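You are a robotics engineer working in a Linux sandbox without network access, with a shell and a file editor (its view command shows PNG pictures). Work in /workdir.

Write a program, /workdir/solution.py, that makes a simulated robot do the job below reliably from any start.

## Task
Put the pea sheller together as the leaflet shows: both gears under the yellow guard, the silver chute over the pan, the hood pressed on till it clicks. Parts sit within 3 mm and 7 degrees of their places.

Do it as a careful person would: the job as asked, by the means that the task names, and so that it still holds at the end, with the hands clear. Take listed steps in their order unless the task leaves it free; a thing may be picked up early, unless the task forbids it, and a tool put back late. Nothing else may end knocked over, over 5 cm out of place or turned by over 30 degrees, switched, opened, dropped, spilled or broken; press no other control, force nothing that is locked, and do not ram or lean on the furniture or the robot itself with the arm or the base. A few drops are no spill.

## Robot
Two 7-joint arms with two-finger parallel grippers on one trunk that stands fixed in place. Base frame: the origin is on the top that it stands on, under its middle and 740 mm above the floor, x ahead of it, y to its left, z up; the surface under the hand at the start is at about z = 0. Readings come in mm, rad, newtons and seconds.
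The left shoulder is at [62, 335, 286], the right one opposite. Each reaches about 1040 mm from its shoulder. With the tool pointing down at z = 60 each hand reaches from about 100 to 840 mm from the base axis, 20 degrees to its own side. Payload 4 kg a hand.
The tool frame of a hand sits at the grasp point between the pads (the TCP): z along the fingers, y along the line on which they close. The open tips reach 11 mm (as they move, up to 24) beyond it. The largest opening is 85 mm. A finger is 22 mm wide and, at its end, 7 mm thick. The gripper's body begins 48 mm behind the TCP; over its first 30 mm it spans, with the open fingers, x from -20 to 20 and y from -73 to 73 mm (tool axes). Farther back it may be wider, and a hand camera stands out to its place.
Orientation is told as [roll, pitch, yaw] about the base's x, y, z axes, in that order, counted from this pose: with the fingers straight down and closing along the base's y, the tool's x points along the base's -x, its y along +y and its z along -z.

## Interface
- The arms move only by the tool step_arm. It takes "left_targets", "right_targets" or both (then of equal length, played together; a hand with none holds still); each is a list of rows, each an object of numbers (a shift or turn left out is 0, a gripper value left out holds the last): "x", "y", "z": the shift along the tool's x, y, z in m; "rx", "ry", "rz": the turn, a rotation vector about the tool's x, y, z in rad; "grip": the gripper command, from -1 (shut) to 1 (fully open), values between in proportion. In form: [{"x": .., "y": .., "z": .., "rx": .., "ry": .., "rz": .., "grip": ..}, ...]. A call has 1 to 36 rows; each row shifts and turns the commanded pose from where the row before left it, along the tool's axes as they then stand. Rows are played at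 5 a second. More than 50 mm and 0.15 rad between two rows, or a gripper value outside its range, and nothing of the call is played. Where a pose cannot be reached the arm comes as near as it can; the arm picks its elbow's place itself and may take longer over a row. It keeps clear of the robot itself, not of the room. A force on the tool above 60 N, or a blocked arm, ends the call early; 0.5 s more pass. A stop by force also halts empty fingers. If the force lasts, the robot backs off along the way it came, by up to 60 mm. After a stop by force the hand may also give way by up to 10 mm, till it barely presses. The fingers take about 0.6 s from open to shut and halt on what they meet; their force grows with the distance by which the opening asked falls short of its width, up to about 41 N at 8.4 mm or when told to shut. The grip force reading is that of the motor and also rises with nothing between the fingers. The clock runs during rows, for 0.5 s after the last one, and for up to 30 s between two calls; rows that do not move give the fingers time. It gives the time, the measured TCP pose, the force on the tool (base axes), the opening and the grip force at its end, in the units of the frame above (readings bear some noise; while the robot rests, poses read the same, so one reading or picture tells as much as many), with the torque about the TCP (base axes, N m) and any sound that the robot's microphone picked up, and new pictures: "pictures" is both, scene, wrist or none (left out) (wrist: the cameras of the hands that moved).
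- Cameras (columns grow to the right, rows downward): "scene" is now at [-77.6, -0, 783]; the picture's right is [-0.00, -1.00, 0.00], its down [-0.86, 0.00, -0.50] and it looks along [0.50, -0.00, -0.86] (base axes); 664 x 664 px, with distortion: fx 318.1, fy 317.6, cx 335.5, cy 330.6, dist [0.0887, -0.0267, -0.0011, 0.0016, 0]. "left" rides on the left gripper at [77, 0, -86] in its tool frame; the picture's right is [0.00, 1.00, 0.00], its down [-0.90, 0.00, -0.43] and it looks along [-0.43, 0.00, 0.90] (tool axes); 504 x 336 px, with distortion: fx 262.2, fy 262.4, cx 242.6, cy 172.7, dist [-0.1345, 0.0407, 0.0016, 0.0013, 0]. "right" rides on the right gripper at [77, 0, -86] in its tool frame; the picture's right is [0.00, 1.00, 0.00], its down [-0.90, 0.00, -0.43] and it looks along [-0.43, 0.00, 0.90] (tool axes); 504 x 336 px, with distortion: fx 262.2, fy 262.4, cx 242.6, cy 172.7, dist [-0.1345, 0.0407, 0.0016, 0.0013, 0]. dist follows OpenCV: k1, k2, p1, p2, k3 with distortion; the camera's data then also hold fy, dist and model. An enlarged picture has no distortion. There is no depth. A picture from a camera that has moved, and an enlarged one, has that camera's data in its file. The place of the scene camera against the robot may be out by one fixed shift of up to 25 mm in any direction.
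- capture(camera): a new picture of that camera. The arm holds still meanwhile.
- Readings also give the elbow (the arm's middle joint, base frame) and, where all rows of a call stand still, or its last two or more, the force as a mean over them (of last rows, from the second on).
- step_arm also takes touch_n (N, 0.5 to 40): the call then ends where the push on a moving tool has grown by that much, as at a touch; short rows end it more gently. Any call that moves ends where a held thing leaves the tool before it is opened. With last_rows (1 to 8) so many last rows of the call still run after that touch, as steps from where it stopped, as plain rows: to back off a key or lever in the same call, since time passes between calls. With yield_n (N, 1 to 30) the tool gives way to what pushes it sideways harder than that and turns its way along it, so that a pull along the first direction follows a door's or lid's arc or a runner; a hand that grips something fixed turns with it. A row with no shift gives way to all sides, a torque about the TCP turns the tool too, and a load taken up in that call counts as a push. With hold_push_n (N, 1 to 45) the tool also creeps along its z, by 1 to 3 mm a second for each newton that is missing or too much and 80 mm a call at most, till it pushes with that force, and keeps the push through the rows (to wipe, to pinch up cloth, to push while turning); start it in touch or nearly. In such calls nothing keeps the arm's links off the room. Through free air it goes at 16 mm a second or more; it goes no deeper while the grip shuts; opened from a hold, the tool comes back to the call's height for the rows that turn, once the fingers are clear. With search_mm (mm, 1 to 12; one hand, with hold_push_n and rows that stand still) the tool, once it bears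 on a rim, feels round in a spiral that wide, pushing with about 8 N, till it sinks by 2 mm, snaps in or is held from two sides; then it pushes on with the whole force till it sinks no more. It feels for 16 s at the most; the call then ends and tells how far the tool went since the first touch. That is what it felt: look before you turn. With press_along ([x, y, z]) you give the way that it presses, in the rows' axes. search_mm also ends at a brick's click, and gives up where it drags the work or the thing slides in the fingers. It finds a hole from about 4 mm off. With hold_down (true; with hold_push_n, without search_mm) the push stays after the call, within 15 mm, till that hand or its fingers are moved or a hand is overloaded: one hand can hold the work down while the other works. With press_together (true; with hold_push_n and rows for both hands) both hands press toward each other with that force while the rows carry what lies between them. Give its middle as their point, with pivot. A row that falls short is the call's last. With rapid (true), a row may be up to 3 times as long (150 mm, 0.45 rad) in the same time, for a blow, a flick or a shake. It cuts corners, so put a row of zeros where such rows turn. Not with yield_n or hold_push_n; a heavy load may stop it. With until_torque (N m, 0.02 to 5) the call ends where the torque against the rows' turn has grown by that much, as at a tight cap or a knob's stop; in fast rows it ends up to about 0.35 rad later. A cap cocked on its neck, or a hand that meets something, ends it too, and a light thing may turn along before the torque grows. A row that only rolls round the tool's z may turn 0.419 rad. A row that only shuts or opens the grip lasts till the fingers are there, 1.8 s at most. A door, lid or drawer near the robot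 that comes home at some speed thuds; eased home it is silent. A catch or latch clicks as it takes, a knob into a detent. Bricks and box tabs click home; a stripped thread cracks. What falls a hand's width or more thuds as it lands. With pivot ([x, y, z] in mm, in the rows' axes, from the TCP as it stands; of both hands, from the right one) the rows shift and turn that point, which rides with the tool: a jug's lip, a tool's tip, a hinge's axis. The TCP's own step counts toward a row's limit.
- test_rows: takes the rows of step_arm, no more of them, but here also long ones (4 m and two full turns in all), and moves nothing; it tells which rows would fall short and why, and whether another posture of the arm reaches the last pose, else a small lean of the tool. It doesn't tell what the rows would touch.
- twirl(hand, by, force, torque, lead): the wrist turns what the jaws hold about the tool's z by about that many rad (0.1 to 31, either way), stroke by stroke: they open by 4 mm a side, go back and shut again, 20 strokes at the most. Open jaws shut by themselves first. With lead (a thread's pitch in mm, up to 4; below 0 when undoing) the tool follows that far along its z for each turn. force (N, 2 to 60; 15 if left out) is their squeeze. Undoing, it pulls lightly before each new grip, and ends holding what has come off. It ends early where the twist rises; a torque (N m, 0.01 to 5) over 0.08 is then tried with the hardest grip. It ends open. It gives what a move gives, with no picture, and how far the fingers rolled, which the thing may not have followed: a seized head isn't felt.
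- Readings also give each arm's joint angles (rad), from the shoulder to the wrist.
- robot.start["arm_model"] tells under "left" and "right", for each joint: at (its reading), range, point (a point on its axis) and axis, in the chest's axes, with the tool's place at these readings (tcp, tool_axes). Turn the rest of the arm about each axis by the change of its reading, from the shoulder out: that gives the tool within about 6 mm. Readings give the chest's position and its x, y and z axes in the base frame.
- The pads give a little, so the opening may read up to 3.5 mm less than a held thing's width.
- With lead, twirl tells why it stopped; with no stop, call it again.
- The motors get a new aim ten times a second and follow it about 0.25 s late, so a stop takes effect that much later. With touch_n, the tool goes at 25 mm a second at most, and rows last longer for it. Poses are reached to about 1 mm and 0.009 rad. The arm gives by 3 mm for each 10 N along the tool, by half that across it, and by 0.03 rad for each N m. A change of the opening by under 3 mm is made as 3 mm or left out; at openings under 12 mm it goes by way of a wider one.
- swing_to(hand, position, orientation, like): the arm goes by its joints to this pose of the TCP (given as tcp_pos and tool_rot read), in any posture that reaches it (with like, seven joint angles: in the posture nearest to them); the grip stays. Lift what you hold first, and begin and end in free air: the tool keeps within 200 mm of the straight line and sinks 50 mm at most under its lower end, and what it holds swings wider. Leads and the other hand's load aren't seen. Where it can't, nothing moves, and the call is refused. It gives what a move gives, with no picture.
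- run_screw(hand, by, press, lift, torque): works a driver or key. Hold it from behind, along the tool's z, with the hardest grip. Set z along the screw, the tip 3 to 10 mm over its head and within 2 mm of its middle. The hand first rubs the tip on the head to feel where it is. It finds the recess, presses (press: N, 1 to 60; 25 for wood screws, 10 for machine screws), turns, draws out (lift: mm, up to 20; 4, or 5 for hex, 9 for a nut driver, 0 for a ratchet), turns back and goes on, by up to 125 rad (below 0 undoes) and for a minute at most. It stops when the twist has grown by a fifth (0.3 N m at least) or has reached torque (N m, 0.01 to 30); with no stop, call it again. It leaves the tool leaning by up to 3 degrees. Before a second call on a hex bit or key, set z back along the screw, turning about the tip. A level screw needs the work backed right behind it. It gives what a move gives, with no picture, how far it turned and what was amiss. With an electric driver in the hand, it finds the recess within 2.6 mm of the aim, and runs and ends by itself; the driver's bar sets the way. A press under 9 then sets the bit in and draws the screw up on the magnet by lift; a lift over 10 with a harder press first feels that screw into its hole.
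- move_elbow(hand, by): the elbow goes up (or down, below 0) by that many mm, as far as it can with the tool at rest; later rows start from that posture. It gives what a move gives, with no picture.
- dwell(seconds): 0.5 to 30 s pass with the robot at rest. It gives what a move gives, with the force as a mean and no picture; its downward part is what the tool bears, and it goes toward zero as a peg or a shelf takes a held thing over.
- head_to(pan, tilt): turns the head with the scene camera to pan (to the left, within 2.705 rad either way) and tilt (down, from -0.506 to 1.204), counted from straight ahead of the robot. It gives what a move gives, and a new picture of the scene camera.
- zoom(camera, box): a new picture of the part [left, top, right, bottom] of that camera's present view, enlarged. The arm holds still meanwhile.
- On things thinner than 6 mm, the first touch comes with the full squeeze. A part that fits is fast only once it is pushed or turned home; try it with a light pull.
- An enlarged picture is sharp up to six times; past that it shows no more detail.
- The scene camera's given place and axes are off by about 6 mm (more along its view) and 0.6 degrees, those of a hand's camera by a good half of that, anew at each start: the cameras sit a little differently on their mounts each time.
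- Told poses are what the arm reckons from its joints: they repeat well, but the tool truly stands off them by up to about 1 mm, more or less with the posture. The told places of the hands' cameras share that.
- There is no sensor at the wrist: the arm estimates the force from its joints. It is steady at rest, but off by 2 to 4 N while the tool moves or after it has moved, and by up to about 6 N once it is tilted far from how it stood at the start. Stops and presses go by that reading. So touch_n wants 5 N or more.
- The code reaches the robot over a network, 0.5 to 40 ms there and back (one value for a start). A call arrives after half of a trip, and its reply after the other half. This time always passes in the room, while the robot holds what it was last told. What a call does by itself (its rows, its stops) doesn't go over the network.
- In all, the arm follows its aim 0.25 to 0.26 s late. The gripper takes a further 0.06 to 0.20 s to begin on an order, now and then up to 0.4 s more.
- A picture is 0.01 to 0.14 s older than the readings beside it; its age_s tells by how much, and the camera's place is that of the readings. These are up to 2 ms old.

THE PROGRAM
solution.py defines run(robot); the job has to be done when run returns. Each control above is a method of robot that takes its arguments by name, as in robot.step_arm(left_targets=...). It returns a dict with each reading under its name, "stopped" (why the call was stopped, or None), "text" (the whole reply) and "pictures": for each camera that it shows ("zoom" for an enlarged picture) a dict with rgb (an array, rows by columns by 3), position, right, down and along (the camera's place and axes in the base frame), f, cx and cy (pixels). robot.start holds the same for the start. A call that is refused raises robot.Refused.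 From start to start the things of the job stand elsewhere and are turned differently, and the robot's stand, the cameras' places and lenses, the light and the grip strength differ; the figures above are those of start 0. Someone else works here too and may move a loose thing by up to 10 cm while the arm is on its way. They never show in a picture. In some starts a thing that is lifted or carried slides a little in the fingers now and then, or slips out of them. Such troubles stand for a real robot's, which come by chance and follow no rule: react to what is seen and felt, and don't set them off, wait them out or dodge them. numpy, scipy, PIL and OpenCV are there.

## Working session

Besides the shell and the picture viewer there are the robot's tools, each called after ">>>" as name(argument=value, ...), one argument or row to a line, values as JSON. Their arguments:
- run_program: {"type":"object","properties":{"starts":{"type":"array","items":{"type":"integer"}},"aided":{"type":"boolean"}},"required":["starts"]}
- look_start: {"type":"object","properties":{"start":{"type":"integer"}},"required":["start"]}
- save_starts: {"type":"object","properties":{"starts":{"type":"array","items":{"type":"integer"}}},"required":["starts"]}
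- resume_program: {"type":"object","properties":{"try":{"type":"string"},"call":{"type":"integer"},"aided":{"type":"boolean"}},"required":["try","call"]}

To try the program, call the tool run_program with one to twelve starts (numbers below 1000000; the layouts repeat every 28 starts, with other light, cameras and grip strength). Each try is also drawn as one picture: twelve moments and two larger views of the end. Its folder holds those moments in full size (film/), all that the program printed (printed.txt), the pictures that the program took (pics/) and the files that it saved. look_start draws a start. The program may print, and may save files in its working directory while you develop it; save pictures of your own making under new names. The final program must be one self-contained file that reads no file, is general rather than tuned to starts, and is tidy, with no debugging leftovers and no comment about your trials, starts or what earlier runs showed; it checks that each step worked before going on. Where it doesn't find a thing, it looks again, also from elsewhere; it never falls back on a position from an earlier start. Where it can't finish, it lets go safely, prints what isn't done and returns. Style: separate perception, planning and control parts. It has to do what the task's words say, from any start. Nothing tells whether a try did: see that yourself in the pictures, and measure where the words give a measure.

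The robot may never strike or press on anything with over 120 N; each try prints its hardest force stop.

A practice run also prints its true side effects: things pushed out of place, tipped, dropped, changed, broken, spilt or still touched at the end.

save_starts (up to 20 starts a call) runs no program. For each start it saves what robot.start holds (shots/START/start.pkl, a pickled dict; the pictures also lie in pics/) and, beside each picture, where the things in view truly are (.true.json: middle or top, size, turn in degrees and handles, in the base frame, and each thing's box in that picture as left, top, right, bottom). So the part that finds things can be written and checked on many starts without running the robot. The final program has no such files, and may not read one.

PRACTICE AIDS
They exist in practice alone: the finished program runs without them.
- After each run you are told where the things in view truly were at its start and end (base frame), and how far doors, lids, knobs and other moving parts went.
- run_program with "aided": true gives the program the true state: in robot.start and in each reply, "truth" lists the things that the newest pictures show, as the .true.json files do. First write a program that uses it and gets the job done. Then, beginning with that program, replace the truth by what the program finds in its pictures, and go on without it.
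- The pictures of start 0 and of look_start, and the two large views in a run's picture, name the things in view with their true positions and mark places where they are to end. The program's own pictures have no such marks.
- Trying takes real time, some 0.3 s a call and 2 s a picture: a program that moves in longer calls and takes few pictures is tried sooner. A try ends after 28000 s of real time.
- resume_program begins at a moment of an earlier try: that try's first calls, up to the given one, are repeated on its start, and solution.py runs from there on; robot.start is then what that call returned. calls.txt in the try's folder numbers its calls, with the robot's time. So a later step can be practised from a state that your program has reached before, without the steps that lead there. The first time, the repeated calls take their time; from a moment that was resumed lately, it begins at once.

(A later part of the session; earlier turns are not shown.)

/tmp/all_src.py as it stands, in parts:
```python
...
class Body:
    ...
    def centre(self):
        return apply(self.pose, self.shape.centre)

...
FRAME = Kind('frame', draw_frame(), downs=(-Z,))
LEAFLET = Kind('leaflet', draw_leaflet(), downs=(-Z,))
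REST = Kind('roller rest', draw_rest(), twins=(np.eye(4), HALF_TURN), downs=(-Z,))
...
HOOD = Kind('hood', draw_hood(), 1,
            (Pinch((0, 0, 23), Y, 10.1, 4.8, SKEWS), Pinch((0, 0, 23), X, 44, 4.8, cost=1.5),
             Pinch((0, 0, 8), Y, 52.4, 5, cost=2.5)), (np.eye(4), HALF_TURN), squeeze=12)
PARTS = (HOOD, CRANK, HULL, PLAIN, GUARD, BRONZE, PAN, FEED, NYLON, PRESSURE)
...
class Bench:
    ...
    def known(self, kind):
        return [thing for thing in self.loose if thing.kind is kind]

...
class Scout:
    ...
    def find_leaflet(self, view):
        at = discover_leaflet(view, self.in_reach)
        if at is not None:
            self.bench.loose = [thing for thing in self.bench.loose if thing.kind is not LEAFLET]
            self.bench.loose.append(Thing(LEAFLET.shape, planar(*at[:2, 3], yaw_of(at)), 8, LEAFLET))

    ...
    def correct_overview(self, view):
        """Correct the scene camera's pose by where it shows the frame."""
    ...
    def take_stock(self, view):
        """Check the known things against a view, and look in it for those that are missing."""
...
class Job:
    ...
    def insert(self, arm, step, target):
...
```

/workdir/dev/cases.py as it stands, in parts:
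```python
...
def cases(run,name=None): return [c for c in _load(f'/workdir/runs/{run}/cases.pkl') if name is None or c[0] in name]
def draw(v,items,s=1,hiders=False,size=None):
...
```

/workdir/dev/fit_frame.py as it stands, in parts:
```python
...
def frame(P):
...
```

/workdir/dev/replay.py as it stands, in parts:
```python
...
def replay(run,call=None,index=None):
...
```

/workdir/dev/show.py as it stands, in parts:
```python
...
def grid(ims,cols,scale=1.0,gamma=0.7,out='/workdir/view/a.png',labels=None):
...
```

```bash
cd /workdir; cat dev/debug.py dev/lib.py dev/mock.py dev/replay.py dev/t3.py dev/t2.py dev/why.py dev/t_leaf.py dev/mockall.sh dev/sum.py; ls; ls runs 2>/dev/null | head -3
```

```text
# ======================= development wrapper (not part of the final program) =======================
import pickle, time, os, traceback, builtins
np.set_printoptions(precision=2, suppress=True, linewidth=220)
_KINDS = {k.name: k for k in PARTS + (REST, LEAFLET, FRAME)}
class _P(pickle.Pickler):
    def persistent_id(self, o):
        if isinstance(o, Kind): return ('kind', o.name)
        if isinstance(o, Shape):
            for k in _KINDS.values():
                if k.shape is o: return ('shape', k.name)
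            if o is HEAD_POST: return ('post', 0)
            return _MADE.get(id(o))
class _U(pickle.Unpickler):
    def find_class(self, m, n): return globals()[n] if n in ('View', 'Body', 'Thing', 'Sighting', 'Load') else super().find_class(m, n)
    def persistent_load(self, p):
        return {'kind': lambda n: _KINDS[n], 'shape': lambda n: _KINDS[n].shape, 'post': lambda n: HEAD_POST, 'hand': draw_hand, 'limb': draw_limb}[p[0]](p[1])
_MADE = {}
def _track(tag, f):
    def g(n):
        s = f(n); _MADE[id(s)] = (tag, n); return s
    return g
draw_hand, draw_limb = _track('hand', draw_hand), _track('limb', draw_limb)
def _plain(o):
    if isinstance(o, View): return ('View', o.rgb, o.f, o.middle, o.camera, [_plain(h) for h in o.hiders], o.light)
    if isinstance(o, Body): return ('Body', o.shape, o.pose, o.blur, getattr(o, 'kind', None))
    if isinstance(o, Sighting): return ('Sighting', o.pose, o.score, o.shown)
    if isinstance(o, (list, tuple)): return ('List', [_plain(x) for x in o])
    return None if callable(o) else o
def _back(o):
    if not isinstance(o, tuple): return o
    if o[0] == 'View': return View(*o[1:5], [_back(h) for h in o[5]], o[6])
    if o[0] == 'Body': return Thing(*o[1:])
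    if o[0] == 'Sighting': return Sighting(*o[1:])
    return [_back(x) for x in o[1]]
def _load(path):
    with open(path, 'rb') as f:
        while True:
            try: yield _back(_U(f).load())
            except (EOFError, pickle.UnpicklingError): return
class _Spy:
    def __init__(s, robot):
        s.r, s.start, s.Refused, s.n, s.t, s.truth = robot, robot.start, robot.Refused, 0, 0, []
        s.log, s.cases, s.calls = open('log.txt', 'w'), open('cases.pkl', 'wb'), open('calls.pkl', 'wb')
        pickle.dump(robot.start, open('start.pkl', 'wb'))
    def say(s, *a): builtins.print(f'{s.t:6.1f} #{s.n:<3d}', *a, file=s.log, flush=True)
    def case(s, *a): _P(s.cases).dump(_plain(a)); s.cases.flush()
    def __getattr__(s, name):
        def call(**kw):
            try: r = getattr(s.r, name)(**kw)
            except s.Refused as e:
                s.n += 1; s.say('   REFUSED', name, str(e)[:200]); raise
            s.n += 1; s.t = r.get('t', s.t)
            if name not in ('zoom', 'test_rows'): s.truth = []
            if r.get('pictures') and 'truth' in r: s.truth = s.truth + [t for t in r['truth'] if t['centre'] not in [u['centre'] for u in s.truth]]
            pickle.dump((s.n, name, kw, {k: v for k, v in r.items() if k != 'pictures'}), s.calls); s.calls.flush()
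            if name == 'test_rows' and 'fall short' in r['text']: s.say('   test:', r['text'][:150])
            if r.get('stopped'): s.say('   STOP', r['stopped'], [(k, r[k]) for k in r if k.endswith('_force') and 'grip' not in k and k[:4] in str(kw)[:8]])
            extra = {k: v for k, v in r.items() if not k.startswith(('left', 'right', 'chest', 'head', 'every row')) and 'of its own' not in k and k not in ('t', 'text', 'stopped', 'truth', 'pictures')}
            if extra: s.say('   EXTRA', str(extra)[:260])
            return r
        return call
    def near(s, kind, at):
        name = 'roller hood' if kind is HOOD else kind.name; c = apply(at, kind.shape.centre)
        T = [t for t in s.truth if t['name'] == name]
        if not T: return ''
        t = min(T, key=lambda t: np.linalg.norm(t['centre'] - c))
        return f"err {c - t['centre']} yaw {(np.degrees(yaw_of(at)) - t['yaw'] + 90) % 180 - 90:.1f} tilt {np.degrees(np.arccos(np.clip(at[2, 2], -1, 1))):.1f}/{t['tilt']}"
_run = run
def run(robot):
    spy = _Spy(robot); G = globals(); depth = [0]
    G['print'] = lambda *a: spy.say('PRINT', *a)
    def see(name, show):
        f = G[name]
        def g(*a):
            depth[0] += 1
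            try: r = f(*a)
            finally: depth[0] -= 1
            if not depth[0] and show(a, r) is not None: spy.case(name, spy.n, a, r, {'t': spy.truth}); spy.say('  ', name, show(a, r))
            return r
        G[name] = g
    std = lambda a, r: f'{a[1].name} {r.score:.2f} shown {r.shown:.2f} at {apply(r.pose, a[1].shape.centre)} {spy.near(a[1], r.pose)}'
    see('locate_near', lambda a, r: std(a, r) + f' moved {gap_between(a[2], r.pose):.1f}')
    see('locate_lying', std); see('locate_seated', lambda a, r: std(a, r) + f' off {apply(r.pose, a[1].shape.middle) - apply(a[2], a[1].shape.middle)}')
    see('locate_held', lambda a, r: std(a, r) + f' slid {a[2][:3, :3].T @ (r.pose - a[2] @ a[3])[:3, 3]} {np.degrees(rotvec_of(inverse(a[2]) @ r.pose @ inverse(a[3])))}')
    see('refine', lambda a, r: f'frame {r.score:.2f} {(r.pose - a[2])[:3, 3]} {np.degrees(rotvec_of(inverse(a[2]) @ r.pose))}' if a[1] is FRAME.shape else None)
    see('calibrate', lambda a, r: f'{len(a[0])} views {r[2]:.2f} frame {r[0][:3, 3]} {np.degrees(rotvec_of(r[0]))} cam {r[1][:3, 3]} {np.degrees(rotvec_of(r[1]))}')
    see('discover_leaflet', lambda a, r: 'None' if r is None else f'{r[:3, 3]} {yaw_of(r):.2f} {spy.near(LEAFLET, r)}')
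    d = G['discover']
    def discover(*a):
        depth[0] += 1
        try: r = d(*a)
        finally: depth[0] -= 1
        spy.say('   discover', a[1].name, f'{len(r)}/{a[2]}', *[f'{apply(x, a[1].shape.centre).round()} {spy.near(a[1], x)};' for x in r]); return r
    G['discover'] = discover
    def note(cls, name, before=None, after=None):
        f = getattr(cls, name, None)
        def g(self, *a, **k):
            if before: spy.say(name, before(self, *a, **k))
            r = f(self, *a, **k)
            if after: spy.say('  ', name, after(self, r, *a, **k))
            return r
        if f: setattr(cls, name, g)
    def checkpoint(j, step):
        i = STEPS.index(step); b = j.bench
        with open(f'state{i}.pkl', 'wb') as f: _P(f).dump(_plain((spy.n, b.frame, b.loose, b.seated, np.array(b.ground), dict(j.scout.cameras.errors, bias=[a.bias for a in j.arms]))))
        return f'==== {i} {step.kind.name}'
    note(Job, 'fit', checkpoint)
    note(Job, 'pick', lambda j, t: f'{t.arm.name} {t.thing.kind.name} final={t.final} pinch {t.thing.kind.pinches.index(t.grasp.pinch)} lean {np.degrees(lean_of(t.thing.pose @ t.grasp.closing)):.0f} skew {angle_between(t.grasp.held, t.grasp.closing):.1f} open {t.opening:.0f}',
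         lambda j, r, t: f'width {t.arm.width:.1f}/{t.grasp.pinch.width} q {t.arm.joints}')
    note(Rig, 'feel', None, lambda j, r, arm, goal, *a: f'{r} off {(arm.tool - goal)[:3, 3]} F {arm.force}')
    note(Rig, 'press', None, lambda j, r, arm, *a: f'{a} at {arm.tool[:3, 3]} F {arm.force}')
    note(Rig, 'settle', lambda j, arm: f'{arm.name} {arm.joints}', lambda j, r, arm: f'{arm.joints}')
    def travelled(j, r, arm, w, *a):
        return f'{arm.name} {r} to {w[-1][:3, 3]} off {(arm.tool - w[-1])[:3, 3]} {np.degrees(angle_between(arm.tool, w[-1])):.1f} w {arm.width:.1f}'
    note(Rig, 'travel', None, travelled)
    for n in ('lay_down', 'put_back', 'press_home', 'recover', 'release'): note(Job, n, lambda *a, **k: '')
    for n in ('survey', 'search', 'face'): note(Scout, n, lambda *a, **k: '')
    note(Rig, 'probe', None, lambda j, r, arm: f'at {arm.tool[:3, 3]}')
    note(Planner, 'way_out', None, lambda j, r, arm: f'{r is not None} {arm.joints}')
    note(Cameras, 'overview', None, lambda j, r: spy.case('overview', spy.n, [r], None, {'t': spy.truth}))
    note(Cameras, 'all_round', None, lambda j, r, arm: spy.case('all_round', spy.n, [r], None, {'t': spy.truth}))
    if RESUME:
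        folder, index = RESUME; now = robot.start; spy.start = pickle.load(open(f'/workdir/runs/{folder}/start.pkl', 'rb'))
        def prepare(j):
            spy.n, frame, j.bench.loose, j.bench.seated, ground, j.scout.cameras.errors = next(_load(f'/workdir/runs/{folder}/state{index}.pkl'))
            j.bench.frame, j.bench.ground = Body(frame.shape, frame.pose), list(ground)
            j.scout.calibrated = list(j.arms)
            for a, b in zip(j.arms, j.scout.cameras.errors.pop('bias', np.zeros((2, 3)))): a.correct(b)
            j.rig.call('step_arm', left_targets=[{'x': 0.}])
        Job.prepare = prepare; fit = Job.fit
        Job.fit = lambda j, step: fit(j, step) if STEPS.index(step) >= index else None
    if LAST is not None:
        fit2 = Job.fit; Job.fit = lambda j, step: fit2(j, step) if STEPS.index(step) <= LAST else None
    try: _run(spy)
    except Exception:
        spy.say(traceback.format_exc()); builtins.print(traceback.format_exc()[-400:])
    spy.say('END cpu', round(time.process_time()))
import sys,glob,pickle,json,time; sys.path.insert(0,'/workdir/dev')
import os
src=''.join(open(f).read() for f in sorted(glob.glob('/workdir/src/*.py')))
open('/tmp/all_src.py','w').write(src)
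exec(compile(src,'/tmp/all_src.py','exec'))
from show import grid
np.set_printoptions(precision=2,suppress=True,linewidth=200)
from lib import *
import lib, traceback
from colours2 import KN,truth_pose
LAY=pickle.load(open('/workdir/dev/layouts.pkl','rb'))
class Mock:
    class Refused(Exception): pass
    def __init__(s,n,st=None):
        s.start=st or pickle.load(open(f'/workdir/shots/{n}/start.pkl','rb')); s.arms={h:Arm(h,s.start) for h in HANDS}; s.t=0; s.calls=0; s.tests=0; s.swings=0; s.job=None; s.minclear=99
        for a in s.arms.values(): a.tool=a.chain.forward(a.joints)[0]
    def reply(s):
        r=dict(stopped=None,text='',t=s.t)
        for h,a in s.arms.items():
            r.update({h+'_tcp_pos':a.tool[:3,3],h+'_tool_rot':Rotation.from_matrix(a.tool[:3,:3]@TOOL_DOWN.T).as_euler('xyz'),h+'_joint angles':a.joints,h+'_gripper_width':a.width,h+'_force':[0,0,0],h+'_grip_force':0})
        return r
    def step_arm(s,left_targets=None,right_targets=None,**kw):
        s.calls+=1; n=0
        for h,rows in (('left',left_targets),('right',right_targets)):
            a=s.arms[h]; T=a.tool; assert rows is None or 0<len(rows)<=36; n=max(n,len(rows or []))
            for r in rows or []:
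                d=np.array([r.get(k,0) for k in('x','y','z','rx','ry','rz')])*[1000,1000,1000,1,1,1]
                assert np.linalg.norm(d[:3])<=50 and np.linalg.norm(d[3:])<=.15,d
                if 'grip' in r: a.width=(r['grip']+1)*42.5; a.width=max(a.width,getattr(s,'block',0)); s.t+=.4
                if np.abs(d).max()>0:
                    T=T@nudge(d); q=a.chain.follow(a.joints,T)
                    if q is None: print('   MOCK: out of reach',h,a.joints,T[:3,3])
                    else: a.joints,a.tool=q,T
        s.t+=.2*n+.5
        return s.reply()
    def swing_to(s,hand,position,orientation,like):
        a=s.arms[hand]; s.swings+=1; a.joints=np.array(like); a.tool=a.chain.forward(a.joints)[0]; s.t+=5; return s.reply()
    def test_rows(s,**kw): s.tests+=1; return dict(text='every row is in reach')
def real_state(n):
    """the latest real survey of a layout"""
    from cases import _load
    for f in sorted(glob.glob('/workdir/runs/*/state0.pkl'),reverse=True):
        if int(f.split('start')[1].split('/')[0])%28==n: return next(_load(f)),pickle.load(open(f.replace('state0','start'),'rb'))
    return None,None
def install(job,rob,n,verbose):
    L=LAY[n]; b=job.bench; sc=job.scout; S=real_state(n)[0]
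    def find_frame():
        sc.overview(); b.frame=Body(FRAME.shape,S[1].pose if S else planar(*L['frame'])); b.ground+=list(apply(b.frame.pose,FRAME.shape.prisms[0].verts)[:,:2])
        lt=[t for t in L['things'] if t['name']=='leaflet']; l=L['leaflet']
        if S: b.loose+=[t for t in S[2] if t.kind is LEAFLET]
        elif lt: b.loose.append(Thing(LEAFLET.shape,planar(*lt[0]['centre'][:2],np.radians(lt[0]['yaw'])),6,LEAFLET))
        else: b.loose.append(Thing(LEAFLET.shape,planar(*l[:2,3],yaw_of(l)) if l is not None and l[1,3]>150 else planar(*((570,-385,-1.57) if n==7 else (740,330,0))),6,LEAFLET))
        return True
    def survey():
        sc.overview()
        if len(b.loose)<3 and not b.seated:
            for t in (S[2] if S else []):
                if t.kind is not LEAFLET: b.add(t.kind,t.pose)
            for t in L['things']:
                if KN[t['name']] in PARTS and (not S or (b.missing(KN[t['name']]) and all(np.linalg.norm(x.centre-t['centre'])>15 for x in b.loose))): b.add(KN[t['name']],truth_pose(t))
            for r in L['rest'] if not S else []: b.add(REST,r)
    sc.find_frame=find_frame; sc.survey=survey; sc.search=lambda *a:None
    class V: pass
    def view(*a,**k): v=V(); v.hiders=[b.frame]; return v
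    sc.cameras.overview=sc.cameras.close_up=view
    lib.locate_near=lambda v,k,at,r:Sighting(at,1,1); lib.calibrate=lambda v,f,s:(f,np.eye(4),1); lib.likelihood=lambda k,s:1
    lib.locate_held=lambda v,k,t,g:Sighting(t@g,1,1); lib.refine=lambda v,s,g,*a:Sighting(g,1,1); lib.locate_seated=lambda v,k,at:Sighting(at,1,1)
    job.rig.press=lambda a,n:setattr(job.rig,'heard','snap')
    pick=job.pick
    def p2(tr):
        rob.block=tr.grasp.pinch.width; t=tr.thing.pose@tr.grasp.closing
        job.log.append(f"{tr.thing.kind.name[:5]}:{tr.arm.name[0]}{np.degrees(lean_of(t)):.0f}"+('' if tr.final else '*')+(f"p{tr.thing.kind.pinches.index(tr.grasp.pinch)}" if tr.grasp.pinch is not tr.thing.kind.pinches[0] else '')+(f"s{angle_between(tr.grasp.held,tr.grasp.closing):.1f}" if angle_between(tr.grasp.held,tr.grasp.closing)>.05 else ''))
        if verbose: print(job.log[-1],tr.opening,t[:3,3],tr.arm.joints,'t',rob.t,'cpu',time.process_time())
        pick(tr); rob.block=0
    job.pick=p2; job.log=[]
if __name__=='__main__':
  for n in eval(sys.argv[1]):
    rob=Mock(n,real_state(n)[1]); t0=time.process_time(); out=[]; J=lib.Job
    def mk(r):
        j=J(r); install(j,r,n,len(sys.argv)>2); rob.job=j; return j
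    lib.Job=mk; lib.print=lambda *a:(out.append(' '.join(map(str,a))) or (len(sys.argv)>2 and print(*a))) if 'put together' not in str(a[0]) else None
    try: lib.run(rob)
    except Exception: out.append(traceback.format_exc()[-900:])
    lib.Job=J
    print(n,f'sim {rob.t:.0f} cpu {time.process_time()-t0:.0f} calls {rob.calls} tests {rob.tests} sw {rob.swings}',' '.join(rob.job.log),'|',*dict.fromkeys(out),flush=True)
from cases import *
from t2 import calls
_load=lib._load
from mock import Mock
from why import topview
import collections
def replay(run,call=None,index=None):
    st=pickle.load(open(f'/workdir/runs/{run}/start.pkl','rb')); rob=Mock(0,st); job=lib.Job(rob); states=[]
    for f in glob.glob(f'/workdir/runs/{run}/state*.pkl'): states.append((int(f.split('state')[-1][:-4]),next(_load(f))))
    states.sort(key=lambda s:s[0]); S=[s for i,s in states if (i<=index if index is not None else s[0]<=call)]
    if S:
        n,frame,job.bench.loose,job.bench.seated,ground,job.scout.cameras.errors=S[-1]; [a.correct(b) for a,b in zip(job.arms,job.scout.cameras.errors.pop('bias',np.zeros((2,3))))]; job.bench.frame,job.bench.ground=Body(frame.shape,frame.pose),list(ground); call=call or n
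    else:
        c=cases(run,['calibrate'])[-1]; job.bench.frame=Body(FRAME.shape,c[3][0]); job.bench.ground+=list(apply(c[3][0],FRAME.shape.prisms[0].verts)[:,:2]); l=cases(run,['discover_leaflet'])[0][3]; job.bench.loose=[Thing(LEAFLET.shape,l,8,LEAFLET)]
    for k,name,kw,r in calls(run):
        if k<=call and 'left_tcp_pos' in r:
            for a in job.arms+list(rob.arms.values()): a.read(r); a.aim=a.tool
    return job
def explain(job,f):
    """why traces fail"""
    P=job.planner; C=collections.Counter(); o=P.trace
    def trace(arm,joints,way,obstacles,width=None,load=None,margin=0.):
        r=o(arm,joints,way,obstacles,width,load,margin)
        if r is None:
            why='?'
            for i,tool in enumerate([t for a,b in zip(way,way[1:]) for t in between(a,b,30,.15)]):
                q=arm.chain.follow(joints,tool)
                if q is None: why='reach q=%s'%joints.round(1); break
                if arm.chain.slack(q)<.03<arm.chain.slack(joints): why='limit j%d'%(np.abs(q[:,None]-arm.chain.limits).min(1).argmin()+1); break
                if not P.limbs_clear(arm,q,obstacles): why='limbs '+('room' if not P.limbs_clear(arm,q,[]) else [getattr(getattr(b,'kind',None),'name','body') for b in obstacles if not P.limbs_clear(arm,q,[b])][0]); break
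                if width is not None and P.hand_clearance(tool,width,obstacles+[arm.foot],load,150)<margin: why='hand '+([getattr(getattr(b,'kind',None),'name','body') for b in obstacles+[arm.foot] if P.hand_clearance(tool,width,[b],load,150)<margin]+['floor'])[0]; break
                joints=q
            C[arm.name[0],f'm{margin:.0f}',why if len(C)<12 else why.split(' q=')[0]]+=1
        else: C[arm.name[0],f'm{margin:.0f}','ok']+=1
        return r
    P.trace=trace
    for nm in('can_seat','opening_for','can_hold','carry','spots'):
        def mk(nm):
            oo=getattr(P,nm)
            def g(*a,**k):
                r=oo(*a,**k)
                if nm=='spots': r=list(itertools.islice(r,12))
                C[a[0].name[0],nm,bool(r)]+=1; return r
            setattr(P,nm,g)
        mk(nm)
    t0=time.process_time(); r=f(); print('  ->',bool(r),'%.1fs'%(time.process_time()-t0),'; '.join(f'{" ".join(map(str,k))}:{v}' for k,v in sorted(C.items(),key=str)))
    for nm in('trace','can_seat','opening_for','can_hold','carry','spots'): delattr(P,nm)
    return r
import sys; sys.path.insert(0,'/workdir/dev')
from replay import *
def corrected(run,i=1):
    job=replay(run,index=0); c=cases(run,['overview'])[i]; v=c[2][0]; job.scout.correct_overview(v); return job,v,c[4]['t']
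if __name__=='__main__':
  ims=[]
  for n,kind in ((9,PAN),(17,PAN),(4,CRANK),(7,CRANK)):
    job,v,T=corrected(f'014_start{n}'); t=[t for t in T if t['name']==kind.name][0]
    ok=lambda p:job.scout.in_reach(p)&~job.bench.on_board(p)
    B=blobs(v,kind,0,ok,40); d=np.linalg.norm(B[:,:2]-t['centre'][:2],axis=1)
    r=locate_lying(v,kind,B[d.argmin()],7+.35*kind.shape.radius,[x for x in kind.downs if kind.readiness(x)>.99],0)
    print(n,kind.name,len(B),'rank',d.argmin(),d.min().round(),'score',r.score,r.shown,apply(r.pose,kind.shape.centre),t['centre'],'light',v.light)
    if kind is PAN:
        L=[t for t in T if t['name']=='leaflet']; 
        for name,p in (('table',(300,250,0)),('leaf',(640,290,70))):
            u=v.pixels(np.array(p,float)).astype(int); patch=v.rgb[u[1]-15:u[1]+15,u[0]-15:u[0]+15].reshape(-1,3); print('  ',name,hues_of(np.percentile(patch,80,axis=0)))
        print('   median',[np.median(h) for h in hues_of(quartered(v.rgb))])
    ims.append(draw(v.crop(np.array(t['centre']),120,.6),[(kind.shape,r.pose,'')]))
  grid(ims,4,1,gamma=1)
from cases import *
def calls(run):
    with open(f'/workdir/runs/{run}/calls.pkl','rb') as f:
        while True:
            try: yield pickle.load(f)
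            except EOFError: return
if __name__=='__main__':
  for run in('010_start1','010_start13'):
    st=pickle.load(open(f'/workdir/runs/{run}/start.pkl','rb')); P=lambda r,h:tool_pose(r[h+'_tcp_pos'],r[h+'_tool_rot'])
    h='left'; cmd=P(st,h); meas=cmd; out=[]; k=0
    for n,name,kw,r in calls(run):
        if name=='swing_to' or r.get('stopped'): cmd=meas=P(r,h); continue
        if name=='step_arm' and h+'_targets' in kw:
            D=np.eye(4)
            for row in kw[h+'_targets']: D=D@nudge(np.array([row.get(k,0) for k in('x','y','z','rx','ry','rz')])*[1000,1000,1000,1,1,1])
            cmd=cmd@D; m=P(r,h); a=(m-cmd)[:3,3]; b=(m-meas@D)[:3,3]; meas=m; out.append(np.r_[a,b]); k+=1
            if k<32 and run.endswith('t1'): print(n,len(kw[h+'_targets']),'persist',a,np.degrees(rotvec_of(inverse(cmd)@m)),'fresh',b, 'grip' if 'grip' in kw[h+'_targets'][0] else '', 'touch' if 'touch_n' in kw else '')
    print(np.std(out,0))
from mock import *
import collections
def topview(job,extra=()):
    im=np.full((800,800,3),255,np.uint8); f=lambda p:(np.c_[400-p[:,1]*.62,740-p[:,0]*.62]).astype(np.int32)
    for b in job.bench.bodies()+[Body(HEAD_POST,np.eye(4))]+[a.foot for a in job.arms]+list(extra):
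        for pr in b.shape.prisms: cv2.polylines(im,[cv2.convexHull(f(apply(b.pose,pr.verts)))],True,(0,0,0) if b not in extra else (255,0,0),1)
        if getattr(b,'kind',None): cv2.putText(im,b.kind.name[:5],tuple(f(b.centre[None])[0].tolist()),0,.5,(0,0,255),1)
    g=np.array(job.bench.ground); cv2.polylines(im,[cv2.convexHull(f(g))],True,(0,200,0),1)
    return im
if __name__=='__main__':
  ims=[]
  for n,name in eval(sys.argv[1]):
    rob=Mock(n); job=Job(rob); install(job,rob,n,False); job.prepare(); step=[s for s in STEPS if s.kind.name.startswith(name)][0]
    for s in STEPS[:STEPS.index(step)]:
        t=job.known(s.kind)[0]; job.bench.loose.remove(t); t.pose=job.bench.frame.pose@pose(s.seat); job.bench.seated.append(t)
    P=job.planner
    for t in job.known(step.kind):
        C=collections.Counter()
        def spy(nm):
            o=getattr(Planner,nm); st=isinstance(Planner.__dict__[nm],staticmethod)
            def g(*a,**k):
                r=o(*a,**k) if st else o(P,*a,**k)
                if nm=='spots': r=list(itertools.islice(r,12))
                C[nm,a[0].name[0],bool(r)]+=1; return r
            setattr(P,nm,g)
        for nm in('can_seat','opening_for','can_hold','carry','spots'): spy(nm)
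        pk=list(P.picks([t])); r=P.transfer(step,[t])
        print(n,name,t.centre,round(yaw_of(t.pose),2),'picks',collections.Counter(p[1].name for p in pk),bool(r),dict(C))
    ims.append(topview(job))
  grid(ims,3,.66,gamma=1)
from cases import *
from colours import mosaic
def all_overviews():
    for f in sorted(glob.glob('/workdir/runs/008*/log.pkl')):
        d=pickle.load(open(f,'rb')); v0=mosaic(d['pics'][1:]); st=d['start']; chest=pose(st['chest position'],np.array(st['chest axes']).T)
        ch={h:Chain(st['arm_model'][h],chest) for h in HANDS}
        v0.hiders=[Body(HEAD_POST,np.eye(4),5)]+[b for h in HANDS for b in ch[h].bodies(np.array(d['parked'][h+'_joint angles']),85,10)]
        yield f[-10:-8],v0
    for run in ('010_start1','010_start2','010_start13','010_start25'):
        yield run[-2:],cases(run,['overview'])[0][2][0]
if __name__=='__main__':
    ims=[]
    for n,v in all_overviews():
        small=cv2.morphologyEx(quartered(v.rgb),cv2.MORPH_CLOSE,np.ones((7,7),np.uint8)); r,b,l=hues_of(small)
        paper=ramp(l-v.light,.2,.4)*grey(r,b+0)*1
        warm=ramp(b-np.median(b),-.03,-.1)
        ims.append(np.hstack([small[:300,:300],np.dstack([paper*255,warm*paper*255,paper*0]).astype(np.uint8)[:300,:300]]))
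    grid(ims,3,.85,gamma=1)
export OMP_NUM_THREADS=1 OPENBLAS_NUM_THREADS=1; cd /workdir/dev
(python mock.py "${1:-range(0,28,2)}" > /tmp/a.txt 2>&1 & python mock.py "${2:-range(1,28,2)}" > /tmp/b.txt 2>&1; wait); cat /tmp/a.txt /tmp/b.txt | sort -n -s -k1,1
import sys,glob,re,itertools
for f in sorted(glob.glob(f'/workdir/runs/{sys.argv[1]}*/log.txt'),key=lambda f:int(f.split('start')[1].split('/')[0])):
    out=[]
    for l in open(f):
        m=re.match(r'\s*[\d.]+ #(\d+)\s+(.*)',l)
        if not m: out.append(l.strip()[:80]) if 'Error' in l else 0; continue
        n,s=m.groups()
        p=re.match(r'pick (\w)\w+ (\w{3}).* final=(\w+) pinch (\d+) lean (\d+) skew (\S+)',s)
        if p: out.append(f"{p[2]}:{p[1]}{p[5]}"+('*' if p[3]=='False' else '')+(f'p{p[4]}' if p[4]!='0' else '')+(f's{p[6]}' if p[6]!='0.0' else ''))
        elif s.startswith('PRINT'): out.append('DONE' if 'put together' in s else 'STOPPED' if 'Stopped' in s else f"[{s[6:].replace('Setback: ','').replace('the ','')[:60]}]@{n}")
        elif s.startswith('probe'): out.append(f'probe@{n}')
        elif s.startswith(('face','way_out','REFUSED')): out.append(s.split()[0]+'@'+n)
        elif s.startswith('all_round'): out.append('look')
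        elif s.startswith('STOP') and 'as much as was asked' not in s and 'sank' not in s and 'left the tool' not in s: out.append('{'+s.split('):')[-1][:50]+'}@'+n)
        elif 'heard' in s and 'EXTRA' in s: out.append('<'+re.search(r"'heard': '([^']*)",s)[1]+'>')
        elif s.startswith('press ('): out.append('P'+s[7:9])
        elif s.startswith('END'): out.append(s[4:]+' sim'+l.split()[0])
    o=[]
    for k,g in itertools.groupby(out,lambda s:s.split('@')[0]):
        g=list(g); o.append(g[0]+(f'x{len(g)}' if len(g)>1 else ''))
    print(f.split('start')[1].split('/')[0]+':',' '.join(o))
dev
pics
runs
shots
solution.py
src
start0
view
003_start7
004_start7
005_start7
```

```bash
cd /workdir; ls runs | tr '\n' ' '; echo; cat dev/cases.py dev/colours.py dev/colours2.py dev/t_survey.py dev/t_leaf2.py dev/show.py
```

```text
003_start7 004_start7 005_start7 006_start7 007_start0 007_start1 007_start14 007_start20 008_start29 008_start32 008_start35 008_start37 008_start40 008_start44 008_start48 008_start49 008_start51 008_start52 008_start58 008_start66 009_start1 009_start13 009_start2 009_start25 010_start1 010_start13 010_start2 010_start25 011_start0 011_start1 011_start13 011_start14 011_start16 011_start18 011_start19 011_start2 011_start21 011_start3 011_start5 011_start8 012_start13 013_start21 014_start10 014_start11 014_start12 014_start15 014_start17 014_start20 014_start22 014_start23 014_start4 014_start6 014_start7 014_start9 
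import lib
from lib import *
lib.RESUME=lib.LAST=None
exec(open('/workdir/dev/debug.py').read().split('class _Spy')[0],lib.__dict__)
_load=lib._load
def cases(run,name=None): return [c for c in _load(f'/workdir/runs/{run}/cases.pkl') if name is None or c[0] in name]
def draw(v,items,s=1,hiders=False,size=None):
    if size: s=size/v.rgb.shape[1]
    im=cv2.resize((255*(v.rgb/255.)**.75).astype(np.uint8),None,fx=s,fy=s,interpolation=cv2.INTER_CUBIC if s>=1 else cv2.INTER_AREA)
    if hiders: items=[(b.shape,b.pose,'',(0,255,255)) for b in v.hiders]+list(items)
    for sh,T,lab,*col in items:
        if T is None: continue
        p,_=sh.edges_seen(apply(inverse(T),v.eye),900); p=apply(T,p); p=p[apply(inverse(v.camera),p)[:,2]>5]
        if not col and len(p): p=p[v.shows(p)]
        for u in (v.pixels(p)+.5)*s-.5:
            if np.abs(u).max()<9000: cv2.circle(im,(int(u[0]*16),int(u[1]*16)),8,col[0] if col else (255,0,255),-1,cv2.LINE_AA,4)
        if lab: cv2.putText(im,lab,(4,16),0,.5,(255,255,0),1,cv2.LINE_AA)
    return im
def show(c,run='',**k):
    name,n,a,r,t=c; lab=f'{run[4:]} #{n} {name[-6:]} '
    if name in('overview','all_round'): return [draw(a[0],[],**k)]
    if name=='discover_leaflet': return [draw(a[0],[(LEAFLET.shape,r,lab)],**k)]
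    if name=='calibrate': return [draw(View(v.rgb,v.f,v.middle,v.camera@r[1],v.hiders),[(FRAME.shape,r[0],lab)],**k) for v in a[0]]
    return [draw(a[0],[(getattr(a[1],'shape',a[1]),r.pose,lab+f'{r.score:.2f}')],**k)]
if __name__=='__main__':
    ims=[]
    for spec in sys.argv[2:]:
        run,_,cond=spec.partition(':'); run=os.path.basename(glob.glob(f'/workdir/runs/{run}')[-1])
        for c in cases(run):
            name,n=c[:2]; kind=getattr(c[2][1],'name','') if len(c[2])>1 else ''; score=getattr(c[3],'score',1)
            if not cond or eval(cond): ims+=show(c,run,**eval(f'dict({sys.argv[1]})'))
    grid(ims,min(len(ims),max(1,1560//ims[0].shape[1])),1,gamma=1)
from lib import *
def cam(p): return pose(p['position'],Rotation.from_matrix(np.c_[p['right'],p['down'],p['along']]).as_matrix())
def mosaic(tiles):
    f=max(t['f'] for t in tiles); cs=[(np.array([[0,0],t['rgb'].shape[1::-1]])-[t['cx'],t['cy']])*f/t['f'] for t in tiles]
    lo,hi=np.min(cs,(0,1)),np.max(cs,(0,1)); rgb=np.zeros((*(hi-lo).astype(int)[::-1],3),np.uint8)
    for t in tiles:
        s=f/t['f']; cv2.warpAffine(t['rgb'],np.c_[np.eye(2)*s,-lo-s*np.array([t['cx'],t['cy']])],rgb.shape[1::-1],rgb,cv2.INTER_CUBIC,cv2.BORDER_TRANSPARENT)
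    return View(rgb,f,-lo,cam(tiles[0]))
if __name__=='__main__':
    ims=[]
    for f in sorted(glob.glob('/workdir/runs/008*/log.pkl'))[:12]:
        d=pickle.load(open(f,'rb')); v=mosaic(d['pics'][1:]); print(f[-20:],v.rgb.shape,v.f); ims.append(v.rgb)
    grid([ims[i] for i in (1,2,5,6,8,11)],3,.45,gamma=1)
from lib import *
from colours import mosaic
from numpy.lib.stride_tricks import sliding_window_view as swv
KN={k.name:k for k in PARTS+(REST,LEAFLET)}; KN['roller hood']=HOOD
def truth_pose(t):
    k=KN[t['name']]; T=planar(*t['centre'][:2],np.radians(t['yaw']))
    if k is CRANK: return T@pose((-16,-25,12.5),turn(X*np.radians(87)))
    if k is PLAIN: return T@pose((8.5,0,t['centre'][2]))
    return T
if __name__=='__main__':
  rows={}; errs=[]
  for f in sorted(glob.glob('/workdir/runs/008*/log.pkl')):
    d=pickle.load(open(f,'rb')); v=mosaic(d['pics'][1:])
    g=np.array([[x,y,0.] for x in range(150,700,15) for y in range(-250,250,15)]); uv=v.pixels(g).astype(int); tab=np.median(v.rgb[uv[:,1],uv[:,0]],0)
    rows.setdefault('table',[]).append(tab); E=[]
    for t in d['truth']:
        k=KN[t['name']]; T=truth_pose(t); sh=k.shape; c=apply(T,sh.centre); gr=max(.8,sh.radius/50); r=int(30/gr)
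        cv=v.crop(c,sh.radius*1.15+36+4*gr,gr); eye=apply(inverse(T),v.eye); idx,b=sh.edges_seen(eye,400)
        uv=cv.pixels(apply(T,sh.points[idx])); tg=cv.pixels(apply(T,sh.points[idx]+sh.tangents[idx]))-uv
        o=np.round(np.arctan2(tg[:,0],-tg[:,1])/np.pi*8).astype(int)%8; W=swv(cv.strokes,(2*r+1,)*2,(1,2)); u=np.clip(np.round(uv).astype(int)-r,0,W.shape[1]-1)
        sc=W[o,u[:,1],u[:,0]].mean(0); j,i=np.unravel_index(sc.argmax(),sc.shape); s=np.array([i-r,j-r])
        p=np.round(cv.pixels(apply(T,sh.skin_seen(eye,300)))+s).astype(int); col=cv.rgb[p[:,1],p[:,0]].astype(float)
        rows.setdefault(k.name,[]).append((col,tab,sc.max())); E.append(cv.point_at(cv.pixels(c)+s,c)-c)
    print(f[-20:-8],tab,np.median(E,0),np.std(E,0))
  pickle.dump(rows,open('colours.pkl','wb'))
  for n,R in rows.items():
    if n=='table': continue
    f=lambda c:np.c_[np.log((c[:,0]+4)/(c[:,1]+4)),np.log((c[:,2]+4)/(c[:,1]+4)),np.log(c.mean(1)+4)]
    a=np.vstack([f(c) for c,t,s in R]); b=np.vstack([f(c)-f(t[None]) for c,t,s in R])
    print(f'{n:15s} edge',np.percentile([s for c,t,s in R],[0,50,100]),'abs',*[np.percentile(a[:,i],[5,50,95]) for i in range(2)],'rel',*[np.percentile(b[:,i],[5,50,95]) for i in range(3)])
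from lib import *
from colours import mosaic
from colours2 import truth_pose,KN
import lib
def draw(v,items,s=1):
    im=cv2.resize((255*(v.rgb/255.)**.75).astype(np.uint8),None,fx=s,fy=s,interpolation=cv2.INTER_CUBIC)
    for sh,T,lab in items:
        p,_=sh.edges_seen(apply(inverse(T),v.eye),600); uv=(v.pixels(apply(T,p))+.5)*s-.5
        for u in uv:
            if np.abs(u).max()<9000: cv2.circle(im,(int(u[0]*16),int(u[1]*16)),10,(255,0,255),-1,cv2.LINE_AA,4)
        if lab and len(uv): cv2.putText(im,lab,tuple(np.clip(uv.max(0),0,5000).astype(int).tolist()),0,.5,(255,255,0),1)
    return im
ERR={'29':(-7.3,15.5),'32':(-9.4,2),'35':(16.3,21.3),'37':(-19.6,23.7),'40':(-7.5,-2.5),'44':(-5.8,2),'48':(-21.4,18.7),'49':(19.6,1.6),'51':(-2.4,-12.2),'52':(-5.7,-3),'58':(-7,-11),'66':(4,1.9)}
if __name__=='__main__':
  files=sorted(glob.glob('/workdir/runs/008*/log.pkl')); sel=eval(sys.argv[1]); ims=[]
  for f in [files[i] for i in sel]:
    t0=time.time(); d=pickle.load(open(f,'rb')); v=mosaic(d['pics'][1:]); st=d['start']; chest=pose(st['chest position'],np.array(st['chest axes']).T)
    ch={h:Chain(st['arm_model'][h],chest) for h in HANDS}
    v.hiders=[Body(HEAD_POST,np.eye(4),5)]+[b for h in HANDS for b in ch[h].bodies(np.array(d['parked'][h+'_joint angles']),85,10)]
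    allowed=lambda p:(np.min([np.linalg.norm(p[:,:2]-c.shoulder[:2],axis=1) for c in ch.values()],0)<1060)&(p[:,0]>-80)
    log=[]; o=lib.locate_lying
    def spy(*a):
        r=o(*a); log.append(r); return r
    lib.locate_lying=spy; out=[]; items=[]
    for k in (FRAME,LEAFLET,REST)+PARTS:
        log.clear(); fs=discover(v,k,k.count,allowed,k.downs[:2] if k is CRANK else k.downs[:1]); tr=[truth_pose(t) for t in d['truth'] if KN[t['name']] is k]
        if k is FRAME and fs:
            e=np.array(ERR[f[-10:-8]]+(0,)); p=fs[0][:3,3]; e=e+(v.eye-p)*p[2]/(v.eye[2]-p[2])*[1,1,0]*-1*-1+[0,0,p[2]]
            v.camera=shifted(v.camera,-e); v.hiders[-1].pose=shifted(fs[0],-e)
        s=sorted([r.score for r in log])[::-1]; e=[]
        for T in fs:
            items.append((k.shape,T,''))
            if tr:
                B=min(tr,key=lambda B:gap_between(B,T)); a=min(angle_between(B@w,T) for w in k.twins)
                if gap_between(B,T)>15 or a>.15: e.append(f'WRONG {gap_between(B,T):.0f} {a:.2f}')
        out.append(f"{k.name[:5]} {' '.join('%.0f'%(100*x) for x in s[:k.count])}|{100*s[k.count] if len(s)>k.count else 0:.0f}"+(' MISS' if len(fs)<k.count else '')+''.join(e))
    lib.locate_lying=o
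    print(f[-10:-8],'%.0fs'%(time.time()-t0),', '.join(out)); ims.append(draw(v,items))
  grid(ims[:2],2,.7,gamma=1)
from t_leaf import *
ims=[]; allowed=lambda p:(np.min([np.linalg.norm(p[:,:2]-(62,s*335),axis=1) for s in SIDES],0)<1080)&(p[:,0]>-80)
o=lib.refine
def spy(*a):
    r=o(*a); print('   from',a[2][:2,3],np.degrees(yaw_of(a[2])).round(),'score %.2f'%r.score,'merit',end=' '); import inspect; print(inspect.currentframe().f_back.f_locals['merits'].max().round(2),end=' '); return r
lib.refine=spy
for n,v in all_overviews():
    t0=time.time(); r=discover_leaflet(v,allowed); print(n,r[:3,3],np.degrees(yaw_of(r)).round(1),'%.1fs'%(time.time()-t0))
    ims.append(draw(v.crop(apply(r,LEAFLET.shape.centre),330,1.75),[(LEAFLET.shape,r,n)]))
grid(ims,4,1,gamma=1)
import sys,pickle,numpy as np,cv2
def grid(ims,cols,scale=1.0,gamma=0.7,out='/workdir/view/a.png',labels=None):
    h=max(i.shape[0] for i in ims); w=max(i.shape[1] for i in ims); L=[]
    for k,i in enumerate(ims):
        c=np.zeros((h,w,3),np.uint8); c[:i.shape[0],:i.shape[1]]=(255*(i/255.)**gamma).astype(np.uint8)
        if scale!=1: c=cv2.resize(c,None,fx=scale,fy=scale,interpolation=cv2.INTER_CUBIC if scale>1 else cv2.INTER_AREA)
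        if labels: cv2.putText(c,str(labels[k]),(4,16),0,.5,(255,255,0),1)
        L.append(c)
    while len(L)%cols: L.append(L[0]*0)
    cv2.imwrite(out,np.vstack([np.hstack(L[i:i+cols]) for i in range(0,len(L),cols)])[...,::-1])
if __name__=='__main__':
    log=pickle.load(open(sys.argv[1],'rb')); idx=eval(sys.argv[2]); idx=list(idx)
    grid([log[i]['rgb'] for i in idx],int(sys.argv[3]),float(sys.argv[4]),labels=[f"{i} {log[i].get('tag')}" for i in idx])
```

```bash
cd /workdir; cat > dev/bench.py <<'E'
"""survey benchmark over all stored overviews"""
import sys; sys.path.insert(0,'/workdir/dev')
from replay import *
def runs(pat='0'):
    return [f.split('/')[-2] for f in sorted(glob.glob(f'/workdir/runs/{pat}*/state0.pkl')) if int(f.split('/')[-2][:3])>=10]
def first_survey(run):
    job=replay(run,index=0); cs=cases(run,['overview']); cal=[c[1] for c in cases(run,['calibrate'])]
    c=[c for c in cs if c[1]>cal[min(1,len(cal)-1)]][0]; v=c[2][0]; job.bench.loose=[]; job.bench.ground=job.bench.ground[:2+8]
    job.scout.correct_overview(v); return job,v,c[4]['t']
def tname(k): return 'roller hood' if k is HOOD else k.name
if __name__=='__main__':
  R=runs(); sel=eval(sys.argv[1]) if len(sys.argv)>1 else R
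  for run in sel:
    t0=time.process_time(); job,v,T=first_survey(run); job.scout.find_leaflet(v); job.scout.take_stock(v); out=[]
    for k in (LEAFLET,REST)+PARTS:
        tr=[t for t in T if t['name']==tname(k)]; kn=job.bench.known(k)
        if len(kn)<k.count: out.append(f'MISS {k.name}'+str([np.round(t['centre'][:2]).astype(int).tolist() for t in tr]))
        for th in kn:
            d=min([np.linalg.norm(th.centre[:2]-t['centre'][:2]) for t in tr]+[999])
            if d>(12 if k is not LEAFLET else 40) and tr: out.append(f'OFF {k.name} {d:.0f} at {th.centre[:2].round()}')
    print(run,'%.0fs'%(time.process_time()-t0),'; '.join(out),flush=True)
E
cd dev; export OMP_NUM_THREADS=1 OPENBLAS_NUM_THREADS=1; (python bench.py 'R[0::2]' > /tmp/a.txt 2>&1 & python bench.py 'R[1::2]' > /tmp/b.txt 2>&1; wait); cat /tmp/a.txt /tmp/b.txt | sort
```

```text
010_start1 13s OFF crank roller 240 at [509. -53.]; OFF plain roller 241 at [ 655. -254.]; OFF nylon bearing 96 at [136. -81.]; MISS pressure block[[139, -80], [284, -212]]
010_start13 12s 
010_start2 13s OFF pea pan 530 at [147. -24.]; MISS feed chute[[151, -24]]
011_start0 9s 
011_start1 13s OFF nylon bearing 96 at [136. -79.]; MISS pressure block[[139, -80], [284, -212]]
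011_start13 11s 
011_start16 13s 
011_start18 12s MISS pea pan[[511, 105]]
011_start19 12s MISS leaflet[]
011_start2 13s OFF pea pan 540 at [136. -23.]; MISS feed chute[[151, -24]]
011_start21 11s 
011_start3 10s 
011_start5 10s 
011_start8 12s 
014_start10 12s 
014_start11 12s MISS leaflet[]
014_start12 13s 
014_start15 10s 
014_start17 14s MISS leaflet[]; MISS pea pan[[845, 114]]; OFF nylon bearing 406 at [550. 219.]
014_start20 9s OFF crank roller 292 at [ 106. -121.]; OFF plain roller 272 at [ 156. -377.]
014_start22 9s 
014_start23 10s 
014_start4 17s MISS crank roller[[863, -196]]
014_start6 11s 
014_start7 10s OFF crank roller 50 at [ 167. -412.]; MISS plain roller[[383, -395]]
014_start9 17s MISS leaflet[]; MISS pea pan[[741, 96]]; OFF nylon bearing 787 at [1042.  468.]
```

```bash
cd /workdir/dev; cat > t4.py <<'E'
from bench import *
ims=[]
for run in sys.argv[1:]:
    job,v,T=first_survey(run); ims.append(draw(v,[(FRAME.shape,job.bench.frame.pose,run)],size=780)); print(v.rgb.shape,v.f,v.middle)
grid(ims,2,1,gamma=1)
E
python t4.py 014_start9 014_start17 014_start11 014_start20
```

```text
(1309, 1311, 3) 834.0 [695.   615.57]
(1315, 1316, 3) 850.4 [734.05 599.87]
(1308, 1309, 3) 840.1 [668.33 668.09]
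(1306, 1314, 3) 864.1 [675.33 753.61]
```

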